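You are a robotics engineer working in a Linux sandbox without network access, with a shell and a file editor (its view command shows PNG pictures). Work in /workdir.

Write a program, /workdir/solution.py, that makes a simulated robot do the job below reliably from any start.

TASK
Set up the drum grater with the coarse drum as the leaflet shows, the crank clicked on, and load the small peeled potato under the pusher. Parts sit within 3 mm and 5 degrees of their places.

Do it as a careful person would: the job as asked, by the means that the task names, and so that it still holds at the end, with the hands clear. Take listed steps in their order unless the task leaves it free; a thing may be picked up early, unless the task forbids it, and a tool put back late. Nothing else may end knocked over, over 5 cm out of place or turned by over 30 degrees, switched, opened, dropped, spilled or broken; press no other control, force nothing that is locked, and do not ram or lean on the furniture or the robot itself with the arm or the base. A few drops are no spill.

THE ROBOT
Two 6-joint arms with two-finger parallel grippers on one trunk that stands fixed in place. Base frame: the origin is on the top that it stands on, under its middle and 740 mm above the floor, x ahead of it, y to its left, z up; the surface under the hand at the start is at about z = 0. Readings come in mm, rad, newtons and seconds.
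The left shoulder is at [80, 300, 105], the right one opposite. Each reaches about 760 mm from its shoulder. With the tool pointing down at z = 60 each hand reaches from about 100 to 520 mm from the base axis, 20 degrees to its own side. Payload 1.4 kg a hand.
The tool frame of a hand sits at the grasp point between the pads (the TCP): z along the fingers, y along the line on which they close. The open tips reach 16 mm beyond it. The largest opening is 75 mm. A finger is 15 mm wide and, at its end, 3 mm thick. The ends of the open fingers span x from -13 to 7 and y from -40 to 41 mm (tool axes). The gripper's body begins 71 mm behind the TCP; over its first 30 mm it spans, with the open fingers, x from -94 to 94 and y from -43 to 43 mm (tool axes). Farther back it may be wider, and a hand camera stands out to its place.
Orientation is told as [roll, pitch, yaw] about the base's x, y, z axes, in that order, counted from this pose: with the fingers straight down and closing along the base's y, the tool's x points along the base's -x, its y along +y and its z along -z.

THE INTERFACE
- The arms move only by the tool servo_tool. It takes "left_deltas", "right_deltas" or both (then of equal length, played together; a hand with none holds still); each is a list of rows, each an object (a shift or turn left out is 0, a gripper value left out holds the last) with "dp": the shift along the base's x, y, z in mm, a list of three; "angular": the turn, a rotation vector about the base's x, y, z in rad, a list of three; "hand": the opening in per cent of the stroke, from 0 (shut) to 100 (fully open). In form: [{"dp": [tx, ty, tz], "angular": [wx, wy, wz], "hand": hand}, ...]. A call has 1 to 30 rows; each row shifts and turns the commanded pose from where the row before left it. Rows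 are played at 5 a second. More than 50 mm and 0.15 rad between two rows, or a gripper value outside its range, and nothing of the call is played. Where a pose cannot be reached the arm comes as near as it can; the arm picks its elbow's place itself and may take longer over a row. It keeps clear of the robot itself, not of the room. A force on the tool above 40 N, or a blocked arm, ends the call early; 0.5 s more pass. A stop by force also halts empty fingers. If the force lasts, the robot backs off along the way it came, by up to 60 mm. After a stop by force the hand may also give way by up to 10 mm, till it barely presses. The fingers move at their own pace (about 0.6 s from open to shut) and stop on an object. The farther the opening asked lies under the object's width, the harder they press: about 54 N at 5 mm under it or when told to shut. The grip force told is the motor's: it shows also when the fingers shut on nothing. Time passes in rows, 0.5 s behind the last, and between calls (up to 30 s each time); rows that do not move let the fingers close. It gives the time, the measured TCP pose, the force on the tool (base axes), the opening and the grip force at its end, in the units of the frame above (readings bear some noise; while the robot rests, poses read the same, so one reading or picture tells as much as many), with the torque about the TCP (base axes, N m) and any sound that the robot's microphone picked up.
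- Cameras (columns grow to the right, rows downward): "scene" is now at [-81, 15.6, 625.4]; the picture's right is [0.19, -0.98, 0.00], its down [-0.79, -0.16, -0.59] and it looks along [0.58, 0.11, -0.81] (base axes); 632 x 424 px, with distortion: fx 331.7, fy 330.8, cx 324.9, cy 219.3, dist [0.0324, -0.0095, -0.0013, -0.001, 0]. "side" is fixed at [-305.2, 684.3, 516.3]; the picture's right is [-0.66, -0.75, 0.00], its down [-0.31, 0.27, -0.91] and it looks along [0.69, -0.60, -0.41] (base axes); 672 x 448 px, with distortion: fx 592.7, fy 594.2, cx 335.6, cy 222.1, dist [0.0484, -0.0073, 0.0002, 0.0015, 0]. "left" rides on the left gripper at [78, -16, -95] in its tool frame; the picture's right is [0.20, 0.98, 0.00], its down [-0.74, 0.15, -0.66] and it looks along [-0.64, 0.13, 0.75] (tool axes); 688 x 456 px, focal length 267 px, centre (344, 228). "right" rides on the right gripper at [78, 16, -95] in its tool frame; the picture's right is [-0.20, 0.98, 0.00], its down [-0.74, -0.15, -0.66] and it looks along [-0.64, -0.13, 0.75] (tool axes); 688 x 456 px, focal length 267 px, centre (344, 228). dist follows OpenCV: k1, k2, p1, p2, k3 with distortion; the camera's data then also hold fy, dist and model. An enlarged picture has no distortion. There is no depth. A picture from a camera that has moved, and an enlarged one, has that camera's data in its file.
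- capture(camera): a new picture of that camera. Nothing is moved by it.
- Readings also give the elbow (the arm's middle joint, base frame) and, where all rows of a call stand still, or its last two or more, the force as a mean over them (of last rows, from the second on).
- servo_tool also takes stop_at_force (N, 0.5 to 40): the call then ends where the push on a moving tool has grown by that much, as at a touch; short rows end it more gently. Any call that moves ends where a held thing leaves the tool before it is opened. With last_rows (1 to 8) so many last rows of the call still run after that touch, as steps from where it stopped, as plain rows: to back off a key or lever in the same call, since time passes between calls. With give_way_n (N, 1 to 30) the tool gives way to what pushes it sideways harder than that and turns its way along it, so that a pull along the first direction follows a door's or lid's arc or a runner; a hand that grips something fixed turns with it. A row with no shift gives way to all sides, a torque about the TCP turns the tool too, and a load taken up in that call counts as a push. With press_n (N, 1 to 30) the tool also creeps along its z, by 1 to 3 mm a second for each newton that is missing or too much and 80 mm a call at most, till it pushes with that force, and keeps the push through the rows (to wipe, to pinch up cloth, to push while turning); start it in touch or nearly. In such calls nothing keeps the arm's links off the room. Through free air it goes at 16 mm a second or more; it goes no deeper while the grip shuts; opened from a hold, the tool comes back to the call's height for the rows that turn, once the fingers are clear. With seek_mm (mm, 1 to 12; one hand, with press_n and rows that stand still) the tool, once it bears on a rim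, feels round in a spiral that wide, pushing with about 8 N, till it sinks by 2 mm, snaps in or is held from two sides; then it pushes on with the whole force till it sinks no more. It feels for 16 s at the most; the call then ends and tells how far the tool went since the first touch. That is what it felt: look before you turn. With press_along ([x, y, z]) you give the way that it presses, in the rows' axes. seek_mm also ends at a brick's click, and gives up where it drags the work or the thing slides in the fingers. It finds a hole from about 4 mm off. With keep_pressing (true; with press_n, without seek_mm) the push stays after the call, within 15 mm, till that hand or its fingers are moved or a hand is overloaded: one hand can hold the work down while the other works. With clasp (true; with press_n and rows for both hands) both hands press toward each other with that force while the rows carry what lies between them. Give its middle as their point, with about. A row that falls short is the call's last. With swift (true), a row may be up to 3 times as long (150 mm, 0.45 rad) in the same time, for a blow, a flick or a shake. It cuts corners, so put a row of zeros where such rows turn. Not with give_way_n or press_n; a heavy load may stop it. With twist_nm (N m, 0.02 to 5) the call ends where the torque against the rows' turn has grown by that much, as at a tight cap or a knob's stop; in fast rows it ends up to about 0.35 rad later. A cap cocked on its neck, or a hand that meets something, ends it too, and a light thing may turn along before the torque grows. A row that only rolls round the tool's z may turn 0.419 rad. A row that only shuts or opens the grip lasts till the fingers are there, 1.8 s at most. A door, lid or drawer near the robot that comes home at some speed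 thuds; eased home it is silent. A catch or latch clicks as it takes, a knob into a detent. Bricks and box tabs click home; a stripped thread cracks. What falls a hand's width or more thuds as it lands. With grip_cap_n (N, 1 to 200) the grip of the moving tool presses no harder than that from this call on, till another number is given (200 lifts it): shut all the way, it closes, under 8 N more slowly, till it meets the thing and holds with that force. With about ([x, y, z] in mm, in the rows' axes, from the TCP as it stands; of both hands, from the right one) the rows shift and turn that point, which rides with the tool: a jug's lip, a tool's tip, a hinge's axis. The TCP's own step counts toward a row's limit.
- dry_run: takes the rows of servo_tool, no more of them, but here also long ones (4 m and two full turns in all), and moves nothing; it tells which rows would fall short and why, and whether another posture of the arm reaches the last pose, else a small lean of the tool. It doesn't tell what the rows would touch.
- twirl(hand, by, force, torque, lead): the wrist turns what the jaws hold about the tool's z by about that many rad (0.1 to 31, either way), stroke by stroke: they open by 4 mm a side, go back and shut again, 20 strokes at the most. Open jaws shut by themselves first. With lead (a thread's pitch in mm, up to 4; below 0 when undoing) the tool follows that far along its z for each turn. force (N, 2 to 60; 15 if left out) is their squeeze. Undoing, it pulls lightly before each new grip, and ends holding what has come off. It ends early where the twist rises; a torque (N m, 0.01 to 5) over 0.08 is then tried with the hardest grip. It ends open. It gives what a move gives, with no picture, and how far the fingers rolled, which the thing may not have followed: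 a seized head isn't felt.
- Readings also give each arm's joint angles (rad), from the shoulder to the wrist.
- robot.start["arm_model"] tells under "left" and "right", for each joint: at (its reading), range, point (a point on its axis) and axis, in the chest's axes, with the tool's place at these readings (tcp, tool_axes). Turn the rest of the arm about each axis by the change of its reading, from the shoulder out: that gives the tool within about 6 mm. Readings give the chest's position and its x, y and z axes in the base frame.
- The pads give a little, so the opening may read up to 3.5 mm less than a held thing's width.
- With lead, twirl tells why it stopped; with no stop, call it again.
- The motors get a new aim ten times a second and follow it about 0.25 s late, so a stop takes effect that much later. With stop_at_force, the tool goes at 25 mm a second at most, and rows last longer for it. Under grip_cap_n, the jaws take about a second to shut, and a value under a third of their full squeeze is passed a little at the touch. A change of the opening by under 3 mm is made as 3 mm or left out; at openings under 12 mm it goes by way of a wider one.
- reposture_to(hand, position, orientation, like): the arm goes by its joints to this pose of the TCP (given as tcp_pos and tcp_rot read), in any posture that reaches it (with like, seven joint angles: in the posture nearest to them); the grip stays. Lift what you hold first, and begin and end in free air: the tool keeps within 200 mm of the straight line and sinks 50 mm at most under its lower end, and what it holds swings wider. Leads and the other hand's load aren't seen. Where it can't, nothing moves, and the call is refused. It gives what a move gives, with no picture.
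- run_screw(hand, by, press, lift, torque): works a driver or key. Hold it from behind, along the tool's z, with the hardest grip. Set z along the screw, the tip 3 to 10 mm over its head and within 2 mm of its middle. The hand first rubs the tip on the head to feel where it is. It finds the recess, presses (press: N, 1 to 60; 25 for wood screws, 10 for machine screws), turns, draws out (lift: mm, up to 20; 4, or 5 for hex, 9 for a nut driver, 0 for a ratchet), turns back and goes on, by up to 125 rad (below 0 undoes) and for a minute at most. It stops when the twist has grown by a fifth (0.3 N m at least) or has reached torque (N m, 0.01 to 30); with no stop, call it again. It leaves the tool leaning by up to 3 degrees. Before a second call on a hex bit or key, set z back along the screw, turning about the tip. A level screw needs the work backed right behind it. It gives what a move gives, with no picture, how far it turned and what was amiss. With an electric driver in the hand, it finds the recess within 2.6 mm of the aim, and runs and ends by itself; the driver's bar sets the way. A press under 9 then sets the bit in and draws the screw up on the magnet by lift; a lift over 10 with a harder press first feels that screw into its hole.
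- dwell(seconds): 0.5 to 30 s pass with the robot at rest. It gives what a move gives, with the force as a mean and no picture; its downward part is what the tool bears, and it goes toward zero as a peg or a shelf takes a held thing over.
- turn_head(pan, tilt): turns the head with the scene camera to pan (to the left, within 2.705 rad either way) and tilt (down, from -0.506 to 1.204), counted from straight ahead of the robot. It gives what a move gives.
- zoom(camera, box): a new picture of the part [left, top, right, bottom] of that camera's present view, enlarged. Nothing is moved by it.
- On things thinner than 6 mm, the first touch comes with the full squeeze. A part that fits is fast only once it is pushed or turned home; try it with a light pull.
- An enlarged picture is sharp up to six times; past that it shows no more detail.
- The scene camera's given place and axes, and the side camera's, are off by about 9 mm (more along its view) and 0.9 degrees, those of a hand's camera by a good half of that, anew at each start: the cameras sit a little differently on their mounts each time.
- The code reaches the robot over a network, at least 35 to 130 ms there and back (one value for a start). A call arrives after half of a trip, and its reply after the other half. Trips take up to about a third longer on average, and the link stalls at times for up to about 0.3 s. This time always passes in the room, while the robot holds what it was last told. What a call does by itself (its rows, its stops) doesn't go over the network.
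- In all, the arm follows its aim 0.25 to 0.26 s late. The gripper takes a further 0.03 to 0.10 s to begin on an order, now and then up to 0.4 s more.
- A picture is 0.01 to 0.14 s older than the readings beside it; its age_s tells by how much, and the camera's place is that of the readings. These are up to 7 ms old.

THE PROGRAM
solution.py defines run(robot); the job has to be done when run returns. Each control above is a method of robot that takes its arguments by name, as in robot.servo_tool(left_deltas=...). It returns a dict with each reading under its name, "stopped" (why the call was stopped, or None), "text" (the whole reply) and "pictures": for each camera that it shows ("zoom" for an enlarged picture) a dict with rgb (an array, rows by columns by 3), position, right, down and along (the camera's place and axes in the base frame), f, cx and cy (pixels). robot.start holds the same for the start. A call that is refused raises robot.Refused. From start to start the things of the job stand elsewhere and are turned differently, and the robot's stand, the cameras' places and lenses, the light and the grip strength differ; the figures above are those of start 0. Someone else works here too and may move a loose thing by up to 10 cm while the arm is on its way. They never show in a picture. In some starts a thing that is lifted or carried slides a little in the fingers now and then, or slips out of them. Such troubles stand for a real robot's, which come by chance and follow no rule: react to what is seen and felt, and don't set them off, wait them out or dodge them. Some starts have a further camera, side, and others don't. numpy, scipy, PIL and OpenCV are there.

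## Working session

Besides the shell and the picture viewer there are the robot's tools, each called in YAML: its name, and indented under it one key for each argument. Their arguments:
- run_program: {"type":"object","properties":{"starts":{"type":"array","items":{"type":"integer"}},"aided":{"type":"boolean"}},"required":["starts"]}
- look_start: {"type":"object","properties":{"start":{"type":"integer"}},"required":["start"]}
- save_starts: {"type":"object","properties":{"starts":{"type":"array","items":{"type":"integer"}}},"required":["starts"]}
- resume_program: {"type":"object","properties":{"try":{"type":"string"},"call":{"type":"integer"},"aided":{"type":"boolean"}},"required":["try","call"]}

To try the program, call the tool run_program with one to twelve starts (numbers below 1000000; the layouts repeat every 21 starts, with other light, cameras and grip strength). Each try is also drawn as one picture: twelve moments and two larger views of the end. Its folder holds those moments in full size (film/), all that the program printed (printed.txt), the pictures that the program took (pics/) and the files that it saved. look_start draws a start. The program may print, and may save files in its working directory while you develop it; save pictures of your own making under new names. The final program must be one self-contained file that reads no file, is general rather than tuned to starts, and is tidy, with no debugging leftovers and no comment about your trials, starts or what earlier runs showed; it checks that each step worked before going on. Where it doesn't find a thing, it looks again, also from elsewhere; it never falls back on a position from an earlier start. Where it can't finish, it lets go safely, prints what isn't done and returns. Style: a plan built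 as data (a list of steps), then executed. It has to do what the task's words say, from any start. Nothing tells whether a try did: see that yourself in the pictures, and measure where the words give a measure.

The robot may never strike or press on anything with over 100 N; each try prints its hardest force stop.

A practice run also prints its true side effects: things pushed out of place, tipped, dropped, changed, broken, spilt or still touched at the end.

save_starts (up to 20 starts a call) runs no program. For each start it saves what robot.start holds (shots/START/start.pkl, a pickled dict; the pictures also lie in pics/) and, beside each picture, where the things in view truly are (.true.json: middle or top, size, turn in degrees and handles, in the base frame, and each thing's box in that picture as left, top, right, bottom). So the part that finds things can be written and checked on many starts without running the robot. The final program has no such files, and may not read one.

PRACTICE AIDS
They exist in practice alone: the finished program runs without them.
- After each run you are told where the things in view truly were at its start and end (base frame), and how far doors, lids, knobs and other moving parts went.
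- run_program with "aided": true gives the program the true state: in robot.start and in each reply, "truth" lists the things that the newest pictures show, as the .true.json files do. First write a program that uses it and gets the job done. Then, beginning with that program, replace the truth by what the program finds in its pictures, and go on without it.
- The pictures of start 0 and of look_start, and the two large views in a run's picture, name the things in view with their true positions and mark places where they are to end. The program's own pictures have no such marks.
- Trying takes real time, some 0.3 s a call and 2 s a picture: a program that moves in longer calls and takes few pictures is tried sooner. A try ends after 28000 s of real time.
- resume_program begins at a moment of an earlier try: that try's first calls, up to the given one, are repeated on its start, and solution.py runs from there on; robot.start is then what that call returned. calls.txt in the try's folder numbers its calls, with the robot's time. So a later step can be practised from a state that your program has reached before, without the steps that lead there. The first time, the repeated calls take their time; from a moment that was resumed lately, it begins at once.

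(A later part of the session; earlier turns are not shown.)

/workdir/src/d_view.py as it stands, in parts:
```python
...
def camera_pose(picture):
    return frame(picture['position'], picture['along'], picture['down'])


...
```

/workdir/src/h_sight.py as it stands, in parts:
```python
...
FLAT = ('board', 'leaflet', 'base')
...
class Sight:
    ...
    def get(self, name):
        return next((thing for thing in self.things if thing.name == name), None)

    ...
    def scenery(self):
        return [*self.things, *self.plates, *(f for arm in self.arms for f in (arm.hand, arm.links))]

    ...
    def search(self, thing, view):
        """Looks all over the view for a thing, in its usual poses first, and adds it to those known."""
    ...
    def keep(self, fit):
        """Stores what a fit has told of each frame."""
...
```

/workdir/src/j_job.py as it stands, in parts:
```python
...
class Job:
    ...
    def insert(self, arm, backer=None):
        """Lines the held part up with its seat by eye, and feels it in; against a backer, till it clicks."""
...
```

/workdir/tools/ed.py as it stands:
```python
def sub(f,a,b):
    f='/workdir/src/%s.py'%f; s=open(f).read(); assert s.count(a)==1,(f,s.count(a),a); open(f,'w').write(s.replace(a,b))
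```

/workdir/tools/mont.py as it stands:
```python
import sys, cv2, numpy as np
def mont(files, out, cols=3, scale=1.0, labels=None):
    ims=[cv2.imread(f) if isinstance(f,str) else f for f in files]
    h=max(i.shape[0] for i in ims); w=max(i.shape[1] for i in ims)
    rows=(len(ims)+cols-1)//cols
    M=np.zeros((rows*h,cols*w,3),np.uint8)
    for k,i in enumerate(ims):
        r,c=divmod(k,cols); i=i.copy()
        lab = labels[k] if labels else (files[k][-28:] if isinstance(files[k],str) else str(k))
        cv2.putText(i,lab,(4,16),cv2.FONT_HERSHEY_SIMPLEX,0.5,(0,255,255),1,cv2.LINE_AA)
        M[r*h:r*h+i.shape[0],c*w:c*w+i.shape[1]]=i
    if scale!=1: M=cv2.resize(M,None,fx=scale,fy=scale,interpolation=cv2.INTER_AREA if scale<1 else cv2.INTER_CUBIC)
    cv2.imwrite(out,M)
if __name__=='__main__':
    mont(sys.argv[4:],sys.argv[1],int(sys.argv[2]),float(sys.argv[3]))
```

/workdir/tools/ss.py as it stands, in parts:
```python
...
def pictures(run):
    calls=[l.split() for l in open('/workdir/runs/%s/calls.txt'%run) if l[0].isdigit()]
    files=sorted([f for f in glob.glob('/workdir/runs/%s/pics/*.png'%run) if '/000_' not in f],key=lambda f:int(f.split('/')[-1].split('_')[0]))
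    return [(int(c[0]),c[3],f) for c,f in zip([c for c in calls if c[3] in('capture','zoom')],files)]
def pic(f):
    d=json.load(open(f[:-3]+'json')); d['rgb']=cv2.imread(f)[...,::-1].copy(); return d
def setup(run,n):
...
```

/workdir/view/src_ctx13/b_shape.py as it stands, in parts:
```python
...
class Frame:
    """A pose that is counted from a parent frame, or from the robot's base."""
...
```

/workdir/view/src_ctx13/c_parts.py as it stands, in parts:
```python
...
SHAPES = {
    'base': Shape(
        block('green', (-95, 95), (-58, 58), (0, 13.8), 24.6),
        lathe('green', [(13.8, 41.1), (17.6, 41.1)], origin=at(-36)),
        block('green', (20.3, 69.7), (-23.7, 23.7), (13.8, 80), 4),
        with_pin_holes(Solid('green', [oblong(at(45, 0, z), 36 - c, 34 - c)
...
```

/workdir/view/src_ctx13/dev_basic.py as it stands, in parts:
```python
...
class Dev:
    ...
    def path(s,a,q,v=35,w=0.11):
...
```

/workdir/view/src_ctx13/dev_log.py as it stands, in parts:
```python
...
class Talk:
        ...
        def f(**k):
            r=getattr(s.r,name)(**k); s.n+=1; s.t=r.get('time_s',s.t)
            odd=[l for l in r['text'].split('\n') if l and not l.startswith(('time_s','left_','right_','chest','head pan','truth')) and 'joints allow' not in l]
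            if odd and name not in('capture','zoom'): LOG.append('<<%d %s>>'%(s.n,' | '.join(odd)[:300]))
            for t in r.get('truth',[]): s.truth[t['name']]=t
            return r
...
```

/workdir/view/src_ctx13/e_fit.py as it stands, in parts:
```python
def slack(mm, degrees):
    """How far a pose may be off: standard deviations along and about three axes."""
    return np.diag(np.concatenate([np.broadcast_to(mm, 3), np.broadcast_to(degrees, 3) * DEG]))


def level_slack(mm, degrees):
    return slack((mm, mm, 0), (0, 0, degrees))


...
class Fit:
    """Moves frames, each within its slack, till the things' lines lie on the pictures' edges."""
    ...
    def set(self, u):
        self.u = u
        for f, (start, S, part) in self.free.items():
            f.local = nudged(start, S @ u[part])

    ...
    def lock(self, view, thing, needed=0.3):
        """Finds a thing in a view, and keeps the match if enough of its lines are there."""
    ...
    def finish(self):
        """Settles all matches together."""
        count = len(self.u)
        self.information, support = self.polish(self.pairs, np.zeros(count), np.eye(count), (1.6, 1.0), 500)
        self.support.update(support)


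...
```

```bash
cd /workdir/tools; export OMP_NUM_THREADS=1; cat > t55.py <<'EOF'
# head calibration: several orders and restarts
from ss import *
for run in sys.argv[1:]:
    S,view=setup(run,1); was=S.head.T
    P=pictures(run); S.head.local=camera_pose(pic([p for p in P if p[2].endswith('scene.png')][0][2])); S.head.slack=slack(9,0.9)
    S.things=[]
    for name in FLAT:
        for _ in range(1+(name in FLAT[:2])): S.search(Frame(name,shape=SHAPES[name]),view)
    flat=[t for t in S.things if t.name in FLAT]
    slacks={S.head:S.head.slack,**{t:t.slack for t in flat},**{p:level_slack(0.5,0.2) for p in S.plates}}
    print(run)
    for k,order in enumerate((flat+S.plates,flat+S.plates[::-1],S.plates+flat,S.plates[::-1]+flat)):
        fit=Fit(slacks,S.scenery()); t0=time.time()
        for t in order: fit.lock(view,t,0.25)
        fit.finish()
        print('  ',k,' '.join('%s%d'%(t.name[:3],100*fit.support.get((view,t),0)) for t in flat+S.plates),'u',np.round(fit.u[:6],1),'base',np.round(S['base'].centre,1),'%.1fs'%(time.time()-t0),flush=True)
        fit.set(0*fit.u)
EOF
(python t55.py 041_start1023 041_start1021 041_start1025 040_start1016 040_start1017 040_start1018 040_start1019 040_start1020 039_start1008 039_start1009 039_start1010 039_start1012 039_start1014 > /tmp/a.txt &
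python t55.py 038_start67 038_start68 038_start69 038_start70 035_start61 035_start63 035_start64 035_start65 033_start41 033_start55 033_start56 033_start58 033_start59 > /tmp/b.txt; wait); cat /tmp/a.txt /tmp/b.txt
```

```text
041_start1023
   0 boa85 boa73 lea74 lea68 bas72 lef48 rig47 u [-1.2  0.6 -1.1  0.1 -0.1  0.5] base [ 240.8 -138.6   52. ] 1.9s
   1 boa79 boa72 lea78 lea68 bas72 lef79 rig79 u [-1.2  1.6 -0.7  0.1  0.   0.4] base [ 241.7 -130.1   52. ] 0.4s
   2 boa79 boa72 lea78 lea68 bas72 lef79 rig79 u [-1.2  1.6 -0.7  0.1  0.   0.4] base [ 241.7 -130.1   52. ] 0.4s
   3 boa79 boa72 lea78 lea68 bas72 lef79 rig79 u [-1.2  1.6 -0.7  0.1  0.   0.4] base [ 241.7 -130.1   52. ] 0.4s
041_start1021
   0 boa71 boa64 lea66 lea70 bas69 lef87 rig88 u [ 0.9  0.  -1.2  0.1  0.1 -1.1] base [375.   30.4  52. ] 1.1s
   1 boa71 boa64 lea66 lea70 bas69 lef87 rig88 u [ 0.9  0.  -1.2  0.1  0.1 -1.1] base [375.   30.5  52. ] 0.4s
   2 boa71 boa64 lea66 lea59 bas69 lef87 rig88 u [ 0.9  0.1 -1.2  0.1  0.1 -1.1] base [374.9  30.5  52. ] 0.3s
   3 boa71 boa64 lea66 lea70 bas69 lef87 rig88 u [ 0.9  0.  -1.2  0.1  0.1 -1.1] base [375.   30.5  52. ] 0.4s
041_start1025
   0 boa77 boa64 lea70 lea69 bas66 lef86 rig86 u [-0.1  0.   0.3 -0.2  0.3 -0.1] base [243.9  32.8  52. ] 1.1s
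   1 boa77 boa64 lea70 lea69 bas66 lef86 rig86 u [-0.1  0.   0.3 -0.2  0.3 -0.1] base [243.9  32.8  52. ] 0.4s
   2 boa77 boa64 lea71 lea69 bas66 lef86 rig86 u [-0.2  0.   0.3 -0.2  0.2 -0.1] base [243.9  32.8  52. ] 0.3s
   3 boa77 boa64 lea71 lea69 bas66 lef86 rig86 u [-0.2  0.   0.3 -0.2  0.2 -0.1] base [243.9  32.8  52. ] 0.4s
040_start1016
   0 boa74 boa54 lea77 lea65 bas71 lef83 rig81 u [ 1.2 -0.1 -1.6  0.7  0.1 -0.1] base [ 250.4 -138.    52. ] 1.7s
   1 boa74 boa54 lea77 lea65 bas71 lef83 rig81 u [ 1.2 -0.1 -1.6  0.7  0.1 -0.1] base [ 250.4 -138.    52. ] 0.3s
   2 boa74 boa54 lea77 lea65 bas71 lef83 rig81 u [ 1.2 -0.1 -1.6  0.7  0.1 -0.1] base [ 250.4 -138.    52. ] 0.3s
   3 boa74 boa54 lea77 lea65 bas71 lef83 rig81 u [ 1.2 -0.1 -1.6  0.7  0.1 -0.1] base [ 250.4 -138.    52. ] 0.3s
040_start1017
   0 boa74 boa63 lea65 lea61 bas61 lef85 rig85 u [-0.7  0.6  0.9  0.  -0.8  0.2] base [337.7  54.5  52. ] 1.0s
   1 boa74 boa63 lea65 lea62 bas61 lef85 rig85 u [-0.7  0.6  0.9  0.  -0.8  0.2] base [337.7  54.5  52. ] 0.4s
   2 boa73 boa63 lea66 lea62 bas61 lef85 rig85 u [-0.7  0.6  0.9  0.  -0.8  0.2] base [337.7  54.6  52. ] 0.3s
   3 boa73 boa63 lea65 lea62 bas61 lef85 rig85 u [-0.7  0.6  0.9  0.  -0.8  0.2] base [337.7  54.6  52. ] 0.3s
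040_start1018
   0 boa70 boa55 lea68 lea62 bas58 lef85 rig86 u [-0.   0.5 -0.6 -1.1 -0.3 -0.7] base [367.3  24.1  52. ] 1.0s
   1 boa69 boa55 lea68 lea62 bas58 lef85 rig86 u [-0.   0.5 -0.6 -1.1 -0.3 -0.7] base [367.3  24.1  52. ] 0.4s
   2 boa70 boa55 lea67 lea62 bas58 lef85 rig86 u [-0.   0.5 -0.6 -1.1 -0.3 -0.7] base [367.3  23.8  52. ] 0.3s
   3 boa70 boa55 lea67 lea62 bas58 lef85 rig86 u [-0.   0.5 -0.6 -1.1 -0.3 -0.8] base [367.3  24.3  52. ] 0.3s
040_start1019
   0 boa65 boa60 lea68 lea62 bas57 lef71 rig75 u [-1.2 -0.3 -0.7  0.6 -0.5  1. ] base [334.7  36.5  52. ] 1.0s
   1 boa65 boa60 lea67 lea62 bas57 lef71 rig75 u [-1.2 -0.3 -0.7  0.6 -0.5  1. ] base [334.7  36.5  52. ] 0.3s
   2 boa65 boa60 lea67 lea63 bas55 lef71 rig75 u [-1.2 -0.3 -0.7  0.5 -0.5  1. ] base [334.7  36.4  52. ] 0.3s
   3 boa65 boa60 lea67 lea63 bas56 lef71 rig75 u [-1.2 -0.3 -0.7  0.5 -0.5  1. ] base [334.7  36.5  52. ] 0.3s
040_start1020
   0 boa80 boa58 lea78 lea69 bas66 lef79 rig81 u [-0.5  0.6  0.1 -0.1 -0.8 -0.9] base [ 256.2 -137.7   52. ] 1.5s
   1 boa80 boa58 lea78 lea68 bas66 lef79 rig81 u [-0.5  0.6  0.1 -0.1 -0.8 -0.9] base [ 256.2 -137.7   52. ] 0.3s
   2 boa80 boa58 lea78 lea69 bas66 lef79 rig81 u [-0.6  0.6  0.1 -0.1 -0.8 -0.9] base [ 256.2 -137.7   52. ] 0.3s
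   3 boa80 boa58 lea78 lea68 bas66 lef79 rig81 u [-0.6  0.6  0.1 -0.1 -0.8 -0.9] base [ 256.2 -137.7   52. ] 0.3s
039_start1008
   0 boa77 boa71 lea66 lea71 bas71 lef86 rig86 u [ 0.9  0.1 -0.7 -0.4  0.1  0.2] base [289.3  38.5  52. ] 1.0s
   1 boa77 boa71 lea66 lea71 bas71 lef86 rig86 u [ 0.9  0.1 -0.7 -0.4  0.1  0.2] base [289.3  38.5  52. ] 0.3s
   2 boa76 boa71 lea66 lea71 bas71 lef86 rig86 u [ 0.9  0.1 -0.7 -0.4  0.1  0.2] base [289.3  38.5  52. ] 0.3s
   3 boa77 boa71 lea66 lea71 bas71 lef86 rig86 u [ 0.9  0.1 -0.7 -0.4  0.1  0.2] base [289.3  38.5  52. ] 0.3s
039_start1009
   0 boa69 boa52 lea78 lea70 bas76 lef52 rig81 u [-0.7  0.3  1.6 -0.2  0.7 -0.1] base [ 211.2 -136.1   52. ] 1.5s
   1 boa69 boa52 lea78 lea70 bas76 lef52 rig81 u [-0.7  0.3  1.6 -0.2  0.7 -0.1] base [ 211.3 -136.1   52. ] 0.3s
   2 boa69 boa52 lea78 lea66 bas76 lef52 rig81 u [-0.7  0.3  1.6 -0.2  0.7 -0.2] base [ 211.2 -136.    52. ] 0.3s
   3 boa69 boa51 lea78 lea70 bas76 lef52 rig81 u [-0.7  0.3  1.6 -0.2  0.7 -0.2] base [ 211.2 -136.1   52. ] 0.3s
039_start1010
   0 boa76 boa77 lea74 lea68 bas73 lef85 rig85 u [-2.6 -0.2  1.6  0.4 -0.2  0.4] base [215.5  24.8  52. ] 0.9s
   1 boa76 boa77 lea74 lea68 bas73 lef85 rig85 u [-2.6 -0.2  1.6  0.4 -0.2  0.4] base [215.5  24.8  52. ] 0.3s
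   2 boa76 boa77 lea73 lea68 bas73 lef85 rig85 u [-2.6 -0.2  1.6  0.4 -0.2  0.4] base [215.5  24.8  52. ] 0.3s
   3 boa76 boa77 lea74 lea68 bas73 lef85 rig85 u [-2.6 -0.2  1.6  0.4 -0.2  0.4] base [215.5  24.8  52. ] 0.3s
039_start1012
   0 boa73 boa72 lea73 lea67 bas65 lef80 rig81 u [-1.   0.1  0.5  0.5 -1.2 -0.5] base [367.3  35.2  52. ] 1.0s
   1 boa73 boa72 lea73 lea67 bas65 lef80 rig81 u [-1.   0.1  0.5  0.5 -1.2 -0.5] base [367.3  35.2  52. ] 0.4s
   2 boa73 boa72 lea73 lea67 bas65 lef80 rig81 u [-1.   0.1  0.4  0.5 -1.2 -0.5] base [367.3  35.2  52. ] 0.3s
   3 boa73 boa72 lea73 lea67 bas65 lef80 rig81 u [-1.   0.1  0.4  0.5 -1.2 -0.5] base [367.3  35.2  52. ] 0.3s
039_start1014
   0 boa80 boa53 lea77 lea68 bas66 lef86 rig74 u [-0.3  0.   0.2  0.9 -0.6 -0.5] base [ 280.3 -123.9   52. ] 1.0s
   1 boa80 boa53 lea77 lea68 bas66 lef86 rig74 u [-0.3  0.   0.2  0.9 -0.6 -0.5] base [ 280.3 -123.9   52. ] 0.3s
   2 boa80 boa53 lea77 lea68 bas66 lef87 rig74 u [-0.3  0.   0.2  0.9 -0.6 -0.5] base [ 280.3 -123.9   52. ] 0.3s
   3 boa80 boa53 lea77 lea68 bas66 lef87 rig74 u [-0.3  0.   0.2  0.9 -0.6 -0.5] base [ 280.3 -123.9   52. ] 0.3s
038_start67
   0 boa63 boa64 lea73 lea70 bas63 lef87 rig87 u [ 0.2 -1.4 -0.3  0.1  0.7  0. ] base [367.9  35.5  52. ] 0.5s
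   1 boa63 boa64 lea73 lea70 bas63 lef87 rig87 u [ 0.2 -1.4 -0.3  0.1  0.7  0. ] base [367.9  35.5  52. ] 0.5s
   2 boa65 boa64 lea72 lea69 bas63 lef87 rig88 u [ 0.4 -1.4 -0.2  0.1  0.8  0. ] base [367.7  35.5  52. ] 0.4s
   3 boa64 boa64 lea62 lea69 bas63 lef87 rig88 u [ 0.4 -1.4 -0.2  0.1  0.8  0. ] base [367.6  35.5  52. ] 0.4s
038_start68
   0 boa72 boa64 lea77 lea68 bas60 lef85 rig86 u [-0.3  0.2 -0.5 -0.5 -0.1 -0.2] base [ 255.1 -126.8   52. ] 1.1s
   1 boa72 boa64 lea77 lea68 bas60 lef85 rig86 u [-0.3  0.2 -0.5 -0.5 -0.1 -0.2] base [ 255.1 -126.8   52. ] 0.4s
   2 boa72 boa64 lea77 lea68 bas60 lef85 rig86 u [-0.3  0.2 -0.5 -0.5 -0.1 -0.2] base [ 255.1 -126.8   52. ] 0.3s
   3 boa72 boa64 lea77 lea69 bas60 lef85 rig86 u [-0.3  0.2 -0.5 -0.5 -0.1 -0.2] base [ 255.1 -126.8   52. ] 0.4s
038_start69
   0 boa76 boa59 lea77 lea64 bas66 lef83 rig84 u [ 1.2  0.1 -1.6 -0.1 -0.   0.6] base [ 280.  -124.1   52. ] 0.9s
   1 boa76 boa59 lea77 lea64 bas66 lef83 rig84 u [ 1.2  0.1 -1.6 -0.1 -0.   0.6] base [ 280.  -124.1   52. ] 0.3s
   2 boa76 boa59 lea77 lea64 bas66 lef83 rig84 u [ 1.2  0.1 -1.6 -0.1 -0.   0.6] base [ 280.  -124.1   52. ] 0.3s
   3 boa76 boa59 lea77 lea64 bas66 lef83 rig84 u [ 1.2  0.1 -1.6 -0.1 -0.   0.6] base [ 280.  -124.1   52. ] 0.3s
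038_start70
   0 boa73 boa64 lea76 lea65 bas74 lef84 rig85 u [ 0.8  0.3 -1.1  0.   0.1 -0.3] base [ 278.  -137.1   52. ] 1.1s
   1 boa73 boa64 lea76 lea65 bas74 lef84 rig85 u [ 0.8  0.3 -1.1  0.   0.1 -0.3] base [ 278.  -137.1   52. ] 0.4s
   2 boa73 boa64 lea76 lea65 bas74 lef84 rig85 u [ 0.8  0.3 -1.1  0.   0.1 -0.3] base [ 278.  -137.1   52. ] 0.3s
   3 boa73 boa64 lea76 lea65 bas74 lef84 rig85 u [ 0.8  0.3 -1.1  0.   0.1 -0.3] base [ 278.  -137.1   52. ] 0.3s
035_start61
   0 boa73 boa71 lea74 lea71 bas65 lef84 rig85 u [-1.1  1.2  1.2 -0.5  0.2 -0.3] base [356.1  29.1  52. ] 1.0s
   1 boa73 boa71 lea74 lea71 bas65 lef84 rig85 u [-1.1  1.2  1.2 -0.5  0.2 -0.3] base [356.1  29.1  52. ] 0.4s
   2 boa73 boa71 lea74 lea72 bas65 lef84 rig85 u [-1.1  1.2  1.2 -0.5  0.2 -0.3] base [356.1  29.1  52. ] 0.3s
   3 boa73 boa71 lea74 lea72 bas65 lef84 rig85 u [-1.1  1.2  1.2 -0.5  0.2 -0.3] base [356.1  29.1  52. ] 0.4s
035_start63
   0 boa72 boa64 lea71 lea68 bas71 lef80 rig79 u [-0.3  0.5 -0.2 -0.2 -0.4 -0. ] base [289.1  38.4  52. ] 1.6s
   1 boa72 boa64 lea71 lea68 bas71 lef80 rig79 u [-0.3  0.5 -0.2 -0.2 -0.4 -0. ] base [289.1  38.4  52. ] 0.4s
   2 boa72 boa64 lea71 lea68 bas71 lef80 rig79 u [-0.3  0.6 -0.2 -0.2 -0.4 -0. ] base [289.1  38.4  52. ] 0.3s
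   3 boa72 boa64 lea71 lea68 bas71 lef80 rig79 u [-0.3  0.6 -0.2 -0.2 -0.4 -0. ] base [289.1  38.4  52. ] 0.3s
035_start64
   0 boa78 boa59 lea78 lea64 bas66 lef83 rig78 u [-1.5 -0.2  2.1 -0.2 -0.5  0.6] base [ 211.  -135.9   52. ] 1.0s
   1 boa78 boa59 lea78 lea64 bas66 lef83 rig78 u [-1.5 -0.2  2.1 -0.2 -0.5  0.6] base [ 211.  -135.9   52. ] 0.3s
   2 boa78 boa59 lea78 lea64 bas66 lef83 rig78 u [-1.5 -0.2  2.1 -0.2 -0.5  0.6] base [ 211.  -135.9   52. ] 0.3s
   3 boa78 boa59 lea78 lea64 bas66 lef83 rig78 u [-1.5 -0.2  2.1 -0.2 -0.5  0.6] base [ 211.  -135.9   52. ] 0.3s
035_start65
   0 boa80 boa76 lea76 lea70 bas70 lef85 rig85 u [-1.1  0.4  0.  -0.7  0.  -0.5] base [215.5  24.8  52. ] 1.0s
   1 boa80 boa76 lea76 lea71 bas70 lef85 rig85 u [-1.1  0.4  0.  -0.7  0.  -0.5] base [215.5  24.8  52. ] 0.3s
   2 boa80 boa76 lea75 lea70 bas69 lef85 rig85 u [-1.1  0.4  0.  -0.7  0.  -0.5] base [215.5  24.8  52. ] 0.3s
   3 boa80 boa76 lea75 lea70 bas69 lef85 rig85 u [-1.1  0.4  0.  -0.7  0.  -0.5] base [215.5  24.8  52. ] 0.3s
033_start41
   0 boa56 boa58 lea66 lea63 bas69 lef84 rig85 u [-2.3 -0.2  1.2 -0.5 -1.  -0.7] base [ 321.7 -148.1   52. ] 1.0s
   1 boa56 boa58 lea66 lea63 bas69 lef84 rig85 u [-2.3 -0.2  1.2 -0.5 -1.  -0.7] base [ 321.7 -148.1   52. ] 0.4s
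   2 boa56 boa58 lea67 lea63 bas69 lef84 rig85 u [-2.3 -0.2  1.2 -0.5 -1.  -0.7] base [ 321.7 -148.1   52. ] 0.3s
   3 boa56 boa58 lea67 lea63 bas69 lef84 rig85 u [-2.3 -0.2  1.2 -0.5 -1.  -0.7] base [ 321.7 -148.1   52. ] 0.3s
033_start55
   0 boa64 boa54 lea73 lea71 bas53 lef85 rig81 u [ 0.1 -0.6  2.7 -0.4  0.2  0.5] base [374.8  30.3  52. ] 1.0s
   1 boa64 boa54 lea73 lea71 bas53 lef85 rig81 u [ 0.1 -0.6  2.7 -0.4  0.2  0.5] base [374.8  30.3  52. ] 0.3s
   2 boa61 boa54 lea73 lea71 bas53 lef85 rig81 u [-0.  -0.7  2.6 -0.4  0.1  0.5] base [374.7  30.3  52. ] 0.3s
   3 boa64 boa54 lea73 lea71 bas53 lef85 rig81 u [ 0.1 -0.6  2.7 -0.4  0.2  0.5] base [374.8  30.3  52. ] 0.3s
033_start56
   0 boa51 boa50 lea62 lea66 bas51 lef78 rig83 u [-1.8  0.4  1.5 -0.9 -0.4 -0.7] base [357.3  35.3  52. ] 1.1s
   1 boa51 boa50 lea62 lea66 bas51 lef78 rig83 u [-1.8  0.4  1.5 -0.9 -0.4 -0.7] base [357.3  35.3  52. ] 0.4s
   2 boa51 boa50 lea72 lea66 bas51 lef78 rig83 u [-1.8  0.3  1.5 -0.9 -0.4 -0.7] base [357.3  35.3  52. ] 0.3s
   3 boa51 boa50 lea73 lea66 bas51 lef78 rig83 u [-1.8  0.3  1.5 -0.9 -0.5 -0.7] base [357.3  35.3  52. ] 0.3s
033_start58
   0 boa57 boa45 lea76 lea67 bas58 lef81 rig76 u [ 0.7 -0.4 -0.1  0.3 -0.3 -1.2] base [ 268.1 -128.3   52. ] 1.1s
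   1 boa57 boa45 lea76 lea67 bas58 lef81 rig76 u [ 0.7 -0.4 -0.1  0.3 -0.3 -1.2] base [ 268.1 -128.3   52. ] 0.4s
   2 boa57 boa46 lea76 lea67 bas58 lef81 rig76 u [ 0.7 -0.3 -0.2  0.3 -0.4 -1.2] base [ 268.1 -128.3   52. ] 0.3s
   3 boa57 boa45 lea76 lea67 bas58 lef81 rig76 u [ 0.7 -0.3 -0.2  0.3 -0.4 -1.2] base [ 268.1 -128.3   52. ] 0.3s
033_start59
   0 boa73 boa66 lea75 lea66 bas65 lef83 rig83 u [-0.3 -0.3 -0.3  0.  -0.2 -0.5] base [244.1  33.2  52. ] 1.0s
   1 boa73 boa66 lea75 lea66 bas65 lef83 rig83 u [-0.3 -0.3 -0.3  0.  -0.2 -0.5] base [244.1  33.2  52. ] 0.4s
   2 boa73 boa66 lea76 lea66 bas65 lef83 rig83 u [-0.3 -0.3 -0.3  0.  -0.2 -0.5] base [244.1  33.2  52. ] 0.3s
   3 boa73 boa66 lea76 lea66 bas65 lef83 rig83 u [-0.3 -0.3 -0.3  0.  -0.2 -0.5] base [244.1  33.2  52. ] 0.3s
```

```bash
cd /workdir; cp -r src view/src_ctx14; python - <<'EOF'
import sys
sys.path.insert(0,'tools')
from ed import sub
sub('h_sight','''        flat = [t for t in self.things if t.name in FLAT]
        fit = Fit({self.head: self.head.slack, **{t: t.slack for t in flat},
                   **{p: level_slack(0.5, 0.2) for p in self.plates}}, self.scenery())
        for thing in flat + self.plates:
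            fit.lock(view, thing, 0.25)
        fit.finish()
        self.keep(fit)
''','''        flat, results = [t for t in self.things if t.name in FLAT], []
        slacks = {**{f: f.slack for f in (self.head, *flat)}, **{p: level_slack(0.5, 0.2) for p in self.plates}}
        for order in (flat + self.plates, self.plates + flat, self.plates[::-1] + flat):
            fit = Fit(slacks, self.scenery())
            for thing in order:
                fit.lock(view, thing, 0.25)
            fit.finish()
            results.append((sum(fit.support.values()), fit.u, fit))
            fit.set(0 * fit.u)
        _, u, fit = max(results, key=lambda result: result[0])
        fit.set(u)
        self.keep(fit)
''')
EOF
cat src/i_grasp.py; tools/l.sh 041 1023 | tail -60
```

```text
# ----------------------------------------------------------------------------
# Choosing how to hold a part
# ----------------------------------------------------------------------------

def round_pinches(point, axis, width, depths, step=30):
    return [(point, T[:3, :3] @ np.roll(axis, 1), width, depths) for T in spins(axis, step, 180)]


def skewed(point, across, width, axes, degrees):
    """Pinches that are some degrees off the faces; the part comes square as the fingers shut."""
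    return [(point, rot(a * DEG * axis) @ across, width, (9.5,)) for axis in axes for a in (-degrees, degrees)]


# Where a part can be pinched: the point, the line of closing, the width, and how far toward the tips it lies.
PINCHES = {
    'base': [(at(45, 0, 66), X, 49.4, (-4,)), (at(45, 0, 66), Y, 47.4, (-4,))],
    'bowl': [(at(48, 0, 36), unit((1, 0, -0.14)), 2, (0,))],
    'housing': [(at(z=z), across, width, (-4, 3)) for z in (110, 125, 140) for across, width in ((X, 58), (Y, 54))]
    + [(at(x, 0, 62), Y, 63.4, (0,)) for x in (-22, 0, 22)],
    'pin': [(at(9), Y, 18, (4, 7, 9.5)), (at(6), Y, 18, (9.5,)), (at(52), Y, 7.1, (9.5,)), (at(60), Y, 7.1, (9.5,))],
    'drum': [(at(4), Y, 59, (1, 5)), (at(45), Y, 52.6, (3,))],
    'crank': round_pinches(KNOB, X, 21.8, (5, 9), 15) + [(at(20.7, 0, -26), X, 5.3, (7,))],
    'potato': [(at(), rot(a * DEG * X) @ Y, 42.5, (6, 8)) for a in (-14, -7, 0, 7, 14)],
    'pusher': round_pinches(at(z=69), Z, 29.6, (0, 4), 15)
    + [(at(z=26), X, 49.2, (2,)), (at(z=26), Y, 45.4, (2,))],
}
# More such places, good only for getting a part out of a tight corner.
ODD_PINCHES = {
    'bowl': skewed(at(48, 0, 40), X, 5, [Y, Z], 15),
    'housing': [pinch for z, across, width in ((16, X, 54), (16, Y, 52), (112, Y, 58), (140, Y, 58), (140, X, 62))
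                for pinch in skewed(at(z=z), across, width, [np.cross(across, Z), Z], 15)]
    + [pinch for x in (-30, 28) for pinch in skewed(at(x, 0, 62), Y, 66, [X, Z], 15)]
    + [(at(z=z), across, width, (5, 9.5))
       for z, across, width in ((12, X, 50), (12, Y, 48), (112, X, 58), (145, X, 58))],
    'pin': [(at(x), Y, 7.1, (9.5, 11, 12.3)) for x in (26, 32, 44, 56, 68)]
    + [pinch for x, width in ((8, 21.5), (36, 11), (62, 11)) for a in (18, 36)
       for pinch in skewed(at(x), Y, width, [Z], a)],
    'drum': [(at(96), Y, 11.6, (7,))] + [pinch for x in (22, 68) for pinch in skewed(at(x), Y, 56, [Z], 15)],
    'crank': round_pinches(at(10), X, 22, (9,), 15) + round_pinches(KNOB + 8 * X, X, 21.8, (9,), 15)
    + [(at(12), X, 23.8, (9,)), (at(37, 0, -52), X, 37.9, (9,))] + [(at(20.7, 0, z), X, 5.3, (9,)) for z in (-20, -33)],
    'potato': round_pinches(at(), X, 43, (9,), 15),
    'pusher': round_pinches(at(z=56), Z, 17.6, (9,), 15) + [(at(z=12), X, 49.2, (9,)), (at(z=12), Y, 45.4, (9,))],
}
# The directions that may point up when a part is set down.
STEADY = {'bowl': [Z], 'housing': [Z, X], 'pin': [Z], 'drum': [X], 'crank': [Y, -Y], 'potato': [Z],
          'pusher': [Z]}
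SPARE = {'bowl': 26, 'base': 26, 'pin': 20, 'crank': 14}    # how much wider than the part the fingers open
# Where the fingertips push a part home, and their opening.
PUSHES = {'pin': (at(), 0), 'drum': (at(), 49), 'crank': (at(24), 0), 'housing': (at(z=156), 47),
          'pusher': (at(z=74), 0)}
LIFT, STAND_OFF = 45.0, 18.0
GRAZING = 0.15                   # with no more strictness than this, the fingertips may brush what lies beside a part
HANDOVER, REGRASP = 3.0, 14.0    # what it costs to pass a part to the other hand, and to set it down on the way
# A hand's pose in a part's frame, with how far behind it the hand is well clear of the part.
Grip = collections.namedtuple('Grip', 'local point width opening back cost')


def hand_gap(side, opening, G, shape):
    """How clear a hand at G stays of a shape."""
    points = np.concatenate(hand_skin(side, opening))
    return min(shape.height_over(apply(G, points), 12).min(),
               hand_shape(side, opening).height_over(apply(inv(G), shape.skin(6)), 12).min())


@functools.lru_cache(maxsize=None)
def grips(name, side, with_odd=False):
    """The ways in which a hand can close on a part, as poses in the part's frame."""
    shape, found = SHAPES[name], []
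    for point, across, width, depths in PINCHES[name] + ODD_PINCHES.get(name, []) * with_odd:
        opening = int(min(STROKE, width + SPARE.get(name, 14 if with_odd else 20)))
        first = unit(np.cross(across, (0.6, 0.8, 0) if across[2] ** 2 > 0.5 else Z))
        for T, sign, depth in itertools.product(spins(across, 10), (1, -1), depths):
            G = frame(point, T[:3, :3] @ first, sign * across) @ pose(at(1.5 - 0.3 * depth, 0, -depth))
            if hand_gap(side, int(width + 3), G, shape) > -0.6 and all(
                    hand_gap(side, opening, G @ pose(-back * Z), shape) > 4 for back in (-3, 20, 40)):
                x, y, z = apply(inv(G), shape.skin(6)).T
                nearest = (z + np.maximum(0, -x - 4))[(x < 20) & (np.abs(y) < opening / 2 + 20)].min()
                found.append(Grip(G, point, width, opening, max(48, 34 - nearest), 0.1 * max(depth, 0)))
    return found


@functools.lru_cache(maxsize=None)
def pushes(name, side):
    """The ways in which the fingertips can bear on a part to push it home."""
    (point, opening), seat = PUSHES[name], SEATS[name]
    way, found = seat.way @ seat.local[:3, :3], []
    straight = frame(at(), way, Y)
    rolls = spins(Z, {'crank': 15, 'housing': 90, 'pusher': 15}.get(name, 360))
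    corners = Shape(*finger_solids(opening)).corners
    for roll, ahead, aside in itertools.product(rolls, range(-30, 61, 10), range(-45, 46, 15) if opening == 0 else [0]):
        G = straight @ roll @ turn(-ahead * DEG * Y) @ turn(aside * DEG * X)
        placed = apply(G, corners)
        leading = placed[placed @ way > (placed @ way).max() - 0.5]
        G = shifted(G, point - (leading.min(0) + leading.max(0)) / 2)
        if all(hand_gap(side, opening, shifted(G, -back * way), SHAPES[name]) > 0.6 * back for back in (2, 8)):
            found.append(Grip(G, point, opening, opening, 40, 5 * (1 - G[:3, 2] @ way)))
    return found


def prospects(arm, name, ways, poses, travel, obstacles, strict=1.0):
    """The cost of each way to hold a part at each of its poses, where it also has to travel straight.

    Poses of the hand at which something has just gone wrong cost more.
    """
    batch = 4000 // len(ways) + 1
    if len(poses) > batch:
        return np.vstack([prospects(arm, name, ways, poses[k:k + batch], travel, obstacles, strict)
                          for k in range(0, len(poses), batch)])
    H = poses[:, None] @ np.array([way.local for way in ways])
    stops = np.array([H, H @ np.array([pose(-way.back * Z) for way in ways]), shifted(H, travel)])
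    q, room = inverse(arm.side, stops)
    room = room.min(0)
    lever = poses[:, None, :3, :3] @ np.array([SHAPES[name].centre - way.point for way in ways])[..., None]
    twist = WEIGHTS[name] * np.abs((np.cross(lever[..., 0], Z) * H[..., :3, 1]).sum(-1))
    cost = np.where(room > 0.07 * strict, 0.15 / np.maximum(room, 0.01) + twist / 40, np.inf)
    cost += np.array([way.cost for way in ways])
    failures = sum(np.linalg.norm((H - T) * [60, 60, 60, 1], axis=(-2, -1)) < 45 for T in arm.tried)
    cost += np.where(failures < 3, 5 * failures, np.inf)
    others, shy = [o for o in obstacles if o.name != arm.side + ' foot'], strict * arm.shy
    for opening, width in {(way.opening, way.width) for way in ways}:
        alike = np.array([(way.opening, way.width) == (opening, width) for way in ways])
        fingers, rest = hand_skin(arm.side, int(opening))
        longer = Z if strict > GRAZING else -1.5 * Z
        fingers, shut = fingers + longer, finger_skin(int(width)) + longer
        for k, points, least in ((0, rest, 6), (0, fingers, 1.5), (0, shut, 1.5), (0, None, 8), (1, rest, 6),
                                 (1, fingers, 3), (1, None, 8), (2, rest, 6), (2, None, 8)):
            open_ = np.isfinite(cost) & alike
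            if not open_.any():
                break
            if points is None:
                links = link_centres(arm.side, q[k][open_])
                own = own_clearance(apply(stops[k][open_], np.vstack([fingers, rest])), links) - shy - 12 * strict
                clear = np.minimum(clearance(links[:, 1:], others, shy + BERTH, LINK_RADII[1:]), own)
            else:
                clear = clearance(apply(stops[k][open_], points), obstacles, shy)
            tight = 1 / np.maximum(clear, 0.1)
            price = 0.8 * max(least, 3) * tight + (points is rest and not k) * (13 * tight) ** 2
            cost[open_] += np.where(clear > least * strict, price, np.inf)
    return cost


def goals(name, parent_pose):
    """The poses at which a part may be let go on its seat, their costs, and the way back from them."""
    seat = SEATS[name]
    way = parent_pose[:3, :3] @ seat.way
    T = shifted(parent_pose @ seat.local, -seat.short * way)
    back = -(seat.clear - seat.short + STAND_OFF) * way
    if name == 'crank':
        angles = np.arange(-110, 111, 10) * DEG
        return np.array([T @ turn(a * X) for a in angles]), np.abs(angles), back
    return variants(name, T), np.zeros(len(variants(name, T))), back


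def rest_poses(name, spots):
    """The poses in which a part can be set down at these spots, each with some of its variants."""
    return np.array([variants(name, resting(SHAPES[name], up, spot, yaw * DEG))[::3] for spot in spots
                     for up in STEADY[name] for yaw in range(0, 360, 360 if name in ('bowl', 'potato') else 20)])


def crowding(name, poses, obstacles):
    """What it costs to set a part down at these poses, for coming near other things."""
    room = clearance(apply(shifted(poses, 12 * Z), SHAPES[name].skin(20)), obstacles, 0)
    return np.where(room > 0, 2 * np.maximum(0, 8 - room), np.inf)


class Itinerary:
    """How a part can get to its seat: in one hand, from hand to hand, or set down on the way.

    obstacles holds what each arm has to keep clear of but for the other, and spots() gives the table's free places.
    """

    def __init__(self, thing, parent_pose, obstacles, spots, strict):
        self.thing, self.name, self.obstacles, self.spots, self.strict = thing, thing.name, obstacles, spots, strict
        self.goals, self.other = goals(thing.name, parent_pose), dict(itertools.permutations(obstacles))
        self.ways = {arm: grips(thing.name, arm.side) for arm in obstacles}
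        self.last = {arm: self.direct(arm, self.ways[arm], strict) for arm in obstacles}

    def costs(self, arm, ways, poses):
        return prospects(arm, self.name, ways, poses, LIFT * Z, self.obstacles[arm], self.strict)

    def direct(self, arm, ways, strict):
        """The cost of seating the part from each grip; more where the hand's camera would not see the seat."""
        (ends, extra, back), seat = self.goals, SEATS[self.name]
        cameras = np.array([way.local for way in ways]) @ camera_mount(arm.side)
        x, y, z = apply(inv(cameras), [seat.lead + 20 * seat.way @ seat.local[:3, :3]])[:, 0].T
        cost = prospects(arm, self.name, ways, ends, back, self.obstacles[arm], strict) + extra[:, None]
        return cost.min(0) + 3 * ((np.abs(x) > 1.15 * z) | (np.abs(y) > 0.75 * z))

    def offers(self):
        """For each arm, postures in which it can hold a part out, and their costs."""
        turns, found = Rotation.random(450, random_state=1).as_matrix(), {}
        poses = np.array([pose(spot, R) for spot in itertools.product((230, 310, 390), (-130, 0, 130), (210, 310))
                          for R in turns])
        for arm, obstacles in self.obstacles.items():
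            q, room = inverse(arm.side, poses)
            cost = 0.15 / np.maximum(room, 0.01) + poses[:, 2, 3] / 300
            best = np.argsort(cost)[:700]
            best = best[(room[best] > 0.2) & (Space(arm, obstacles).clearance(q[best]) > 36)]
            found[arm] = q[best], cost[best]
        return found

    def takes(self, taker, grip):
        """The grips that a hand can add to the other's, and their costs from there on."""
        turns, last, found = variants(self.name, np.eye(4)), self.last[taker], []
        giver = hand_shape(OTHER[taker.side], grip.opening)
        turns = turns[::len(turns) // 13 + 1]
        for k in np.argsort(last)[:min(50, np.isfinite(last).sum())]:
            way = self.ways[taker][k]
            points = np.vstack([*hand_skin(taker.side, way.opening), finger_skin(way.opening)[::2]])
            poses = inv(grip.local) @ turns @ way.local
            poses = np.array([poses, poses @ pose(-25 * Z), shifted(poses, 25 * Z)])
            apart = giver.height_over(apply(poses, points).reshape(-1, 3), 30).reshape(3, len(turns), -1).min((0, 2))
            found += [(last[k] + 30 / mm, way._replace(local=T @ way.local, point=apply(T, way.point)))
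                      for T, mm in zip(turns, apart) if mm > 5 + 4 * self.strict]
        return sorted(found, key=lambda take: take[0])[:120]

    def handover(self, giver, grip):
        """The cost of passing the part on from this grip, the giver's posture for it, and the taker's grip."""
        taker, best = self.other[giver], (np.inf, None, None)
        takes = self.takes(taker, grip)
        if not takes or not len(self.offers[giver][0]):
            return best
        postures, price = self.offers[giver]
        poses = forward(giver.side, postures) @ inv(grip.local)
        room = inverse(taker.side, poses[:, None] @ np.array([way.local for _, way in takes]))[1]
        sums = HANDOVER + price[:, None] + [cost for cost, _ in takes]
        rough = np.where(room > 0.15, sums + 0.15 / np.maximum(room, 0.01), np.inf)
        for i in np.argsort(rough.min(1))[:40]:
            k = rough[i].argmin()
            if rough[i, k] + 1.5 >= best[0]:
                break
            if clearance(apply(poses[i], self.thing.shape.skin(14)), self.obstacles[taker], 0) > 30:
                there = self.obstacles[taker] + giver.ghost(postures[i], grip.width)
                cost = prospects(taker, self.name, [takes[k][1]], poses[i, None], at(), there, self.strict)[0, 0]
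                best = min(best, (sums[i, k] + cost, postures[i], takes[k][1]), key=lambda choice: choice[0])
        return best

    def rests(self):
        """Poses in which the part can be set down, and the cost from each on, with one more such stop at most."""
        rests, onward = rest_poses(self.name, self.spots()), self.last
        between = {arm: self.costs(arm, ways, rests.reshape(-1, 4, 4)).reshape(*rests.shape[:2], -1)
                   for arm, ways in self.ways.items()}
        price = REGRASP + crowding(self.name, rests[:, 0], set.intersection(*map(set, self.obstacles.values())))
        for _ in range(2):
            after = np.min([(cost + onward[arm]).min((1, 2)) for arm, cost in between.items()], 0) + price
            onward = {arm: np.minimum(self.last[arm], (cost + after[:, None, None]).min((0, 1)))
                      for arm, cost in between.items()}
        return rests.reshape(-1, 4, 4), np.repeat(after, rests.shape[1])

    def by_table(self, arm, ways):
        """The cost of going on by the table from each grip, and the pose at which the part is set down."""
        poses, after = self.rests
        cost = self.costs(arm, ways, poses) + after[:, None]
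        return cost.min(0), poses[cost.argmin(0)]

    def first_grip(self):
        """The cost of the best way, its first arm and grip, and the part's pose turned to suit that grip."""
        starts = variants(self.name, self.thing.T)
        first = {arm: self.costs(arm, ways, starts) for arm, ways in self.ways.items()}
        onward = {arm: last.copy() for arm, last in self.last.items()}

        def least(arm):
            return (first[arm] + onward[arm]).min()

        for arm in first:
            for k in np.argsort(first[arm].min(0))[:24]:
                if first[arm][:, k].min() + HANDOVER + 4 + self.last[self.other[arm]].min() < min(map(least, first)):
                    onward[arm][k] = min(onward[arm][k], self.handover(arm, self.ways[arm][k])[0])
        if min(map(least, first)) > 2 * REGRASP and any(np.isfinite(cost).any() for cost in first.values()):
            onward = {arm: np.minimum(onward[arm], self.by_table(arm, self.ways[arm])[0]) for arm in first}
        arm = min(first, key=least)
        start, k = np.unravel_index((first[arm] + onward[arm]).argmin(), first[arm].shape)
        LOG.append(np.round((first[arm].min(), first[arm][start, k], onward[arm][k], self.last[arm][k]), 1))  # DEV
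        return least(arm), arm, self.ways[arm][k], starts[start]

    def next_leg(self, arm, grip):
        """The cost and kind of the best way on for a held part, with the giver's posture and the grip, or the pose."""
        best = self.direct(arm, [grip], 0.3)[0], 'seat'
        if best[0] > HANDOVER + 4 + self.last[self.other[arm]].min():
            cost, *meeting = self.handover(arm, grip)
            best = min(best, (cost, 'pass', *meeting), key=lambda leg: leg[0])
        if best[0] > 2 * REGRASP:
            costs, poses = self.by_table(arm, [grip])
            best = min(best, (costs[0], 'rest', poses[0]), key=lambda leg: leg[0])
        LOG.append('%s %.1f' % best[1::-1])  # DEV
        return best
  [992 1418s] pick right crank grip([ 44.   0. -52.] w21 back48)
    [999 1452s] TROUBLE the crank is not where it was
  [1016 1472s] survey 116 pus[406,-540,41] pot[140,67,22] bow<0.0 0.7> hou<-0.5 0.5> pin<0.8 2.7> bas[255,-131,52] dru<0.3 1.6> cra[289,138,22]
[1016 1472s] TRUTH crank [290.0, 147.0, 22.0] 90 seen [289. 138.  22.] up [ 0.03 -1.    0.01] 0.58
[1016 1472s] slide_on_crank crank
  . [ 3.3  3.3 31.6  inf]
  [1016 1472s] pick left crank grip([ 44.   0. -52.] w21 back48)
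    . opening 20.5
  . rest 30.0
  [1036 1524s] put_down left 
    [1050 1550s] let_go left
    . boa86 boa77 fin59 pus72 pot69 bas64 bow67 hou79 pin77 dru56
    [1066 1565s] survey 122 pus[406,-540,41] pot[140,67,22] bow<0.0 0.7> hou<-0.5 0.5> pin<0.8 2.7> bas[255,-131,52] dru<0.3 0.8> cra[293,136,21]
  [1066 1565s] TRUTH crank [294.0, 145.0, 22.0] 91 seen [293. 136.  21.] up [-0.03 -1.   -0.02] 0.61
  . [ 3.7  4.  30.7  inf]
  [1066 1565s] pick right crank grip([ 44.   0. -52.] w21 back48)
    . opening 20.5
  . seat 7.4
  [1099 1625s] bear_on drum 
    [1099 1625s] TROUBLE no hand gets at the drum
  [1099 1625s] withdraw right
    . opening 20.5
  . <<1102 heard: thud, thud | stopped in row 26 (right hand): the held thing left the tool; the commanded pose is now the measured one>>
  [1102 1636s] TROUBLE a move ended early: stopped in row 26 (right hand): the held thing left the tool; the commanded pose is now the measured one
  [1102 1636s] withdraw right
    . opening 0.0
  [1117 1645s] survey 128 missing ['crank'] pus[406,-540,41] pot[140,67,22] bow<0.0 0.7> hou<-0.5 0.5> pin<0.8 2.7> bas[255,-131,52] dru<0.2 0.7>
  [1131 1658s] survey 129 pus[406,-540,41] pot[140,67,22] bow<0.0 0.7> hou<-0.5 0.5> pin<0.9 2.9> bas[255,-131,52] dru<0.3 1.7> cra[126,-347,12]
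[1135 1679s] TRUTH crank [128.0, -338.0, 11.0] 90 seen [ 126. -347.   12.] up [-0.06  1.   -0.01] 0.52
[1135 1679s] slide_on_crank crank
  . [inf inf inf inf] [inf inf inf inf] [inf inf inf inf]
  [1135 1679s] TROUBLE no hand gets at the crank
  [1145 1679s] survey 130 missing ['crank'] pus[406,-540,41] pot[140,67,22] bow<0.0 0.8> hou<-0.5 0.5> pin<0.8 2.9> bas[255,-131,52] dru<0.3 1.0>
  [1159 1694s] survey 131 pus[406,-540,41] pot[140,67,22] bow<0.0 0.7> hou<-0.5 0.5> pin<0.9 2.8> bas[255,-131,52] dru<0.3 1.5> cra[126,-347,12]
[1163 1715s] TRUTH crank [128.0, -338.0, 11.0] 90 seen [ 126. -347.   12.] up [-0.06  1.   -0.01] 0.52
[1163 1715s] slide_on_crank crank
  . [inf inf inf inf] [inf inf inf inf] [inf inf inf inf]
  [1163 1715s] TROUBLE no hand gets at the crank
  [1173 1715s] survey 132 missing ['crank'] pus[406,-540,41] pot[140,67,22] bow<0.0 0.7> hou<-0.6 0.5> pin<0.8 2.9> bas[255,-131,52] dru<0.3 1.6>
  [1187 1730s] survey 133 pus[406,-540,41] pot[140,67,22] bow<0.0 0.7> hou<-0.5 0.5> pin<0.8 2.9> bas[255,-131,52] dru<0.3 1.8> cra[126,-347,12]
[1191 1750s] TRUTH crank [128.0, -338.0, 11.0] 90 seen [ 126. -347.   12.] up [-0.06  1.   -0.01] 0.52
[1191 1750s] slide_on_crank crank
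  . [inf inf inf inf] [inf inf inf inf] [inf inf inf inf]
  [1191 1750s] TROUBLE no hand gets at the crank
  [1201 1750s] survey 134 missing ['crank'] pus[406,-540,41] pot[140,67,22] bow<0.0 0.7> hou<-0.5 0.5> pin<0.8 2.8> bas[255,-131,52] dru<0.3 1.8>
  [1215 1766s] survey 135 pus[406,-540,41] pot[140,67,22] bow<0.0 0.6> hou<-0.5 0.5> pin<0.8 2.9> bas[255,-131,52] dru<0.4 1.4> cra[126,-347,12]
[1219 1786s] TRUTH crank [128.0, -338.0, 11.0] 90 seen [ 126. -347.   12.] up [-0.06  1.   -0.01] 0.52
[1219 1786s] slide_on_crank crank
  . [inf inf inf inf] [inf inf inf inf] [inf inf inf inf]
  [1219 1786s] TROUBLE no hand gets at the crank
  [1229 1786s] survey 136 missing ['crank'] pus[406,-540,41] pot[140,67,22] bow<0.0 0.7> hou<-0.5 0.5> pin<0.8 3.0> bas[255,-131,52] dru<0.3 1.9>
  [1243 1802s] survey 137 pus[406,-540,41] pot[140,67,22] bow<0.0 0.7> hou<-0.5 0.5> pin<0.8 2.9> bas[255,-131,52] dru<0.4 2.1> cra[126,-347,12]
[1247 1824s] TRUTH crank [128.0, -338.0, 11.0] 90 seen [ 126. -347.   12.] up [-0.06  1.   -0.01] 0.52
[1247 1824s] slide_on_crank crank
  . [inf inf inf inf] [inf inf inf inf] [inf inf inf inf]
  [1247 1824s] TROUBLE no hand gets at the crank
  [1257 1824s] survey 138 missing ['crank'] pus[406,-540,41] pot[140,67,22] bow<0.0 0.7> hou<-0.5 0.5> pin<0.8 2.9> bas[255,-131,52] dru<0.4 1.2>
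  [1271 1840s] survey 139 pus[406,-540,41] pot[140,67,22] bow<0.0 0.7> hou<-0.5 0.5> pin<0.8 2.9> bas[255,-131,52] dru<0.3 1.1> cra[126,-347,12]
[1275 1860s] TRUTH crank [128.0, -338.0, 11.0] 90 seen [ 126. -347.   12.] up [-0.06  1.   -0.01] 0.52
[1275 1860s] end MB 676 cpu 459
```

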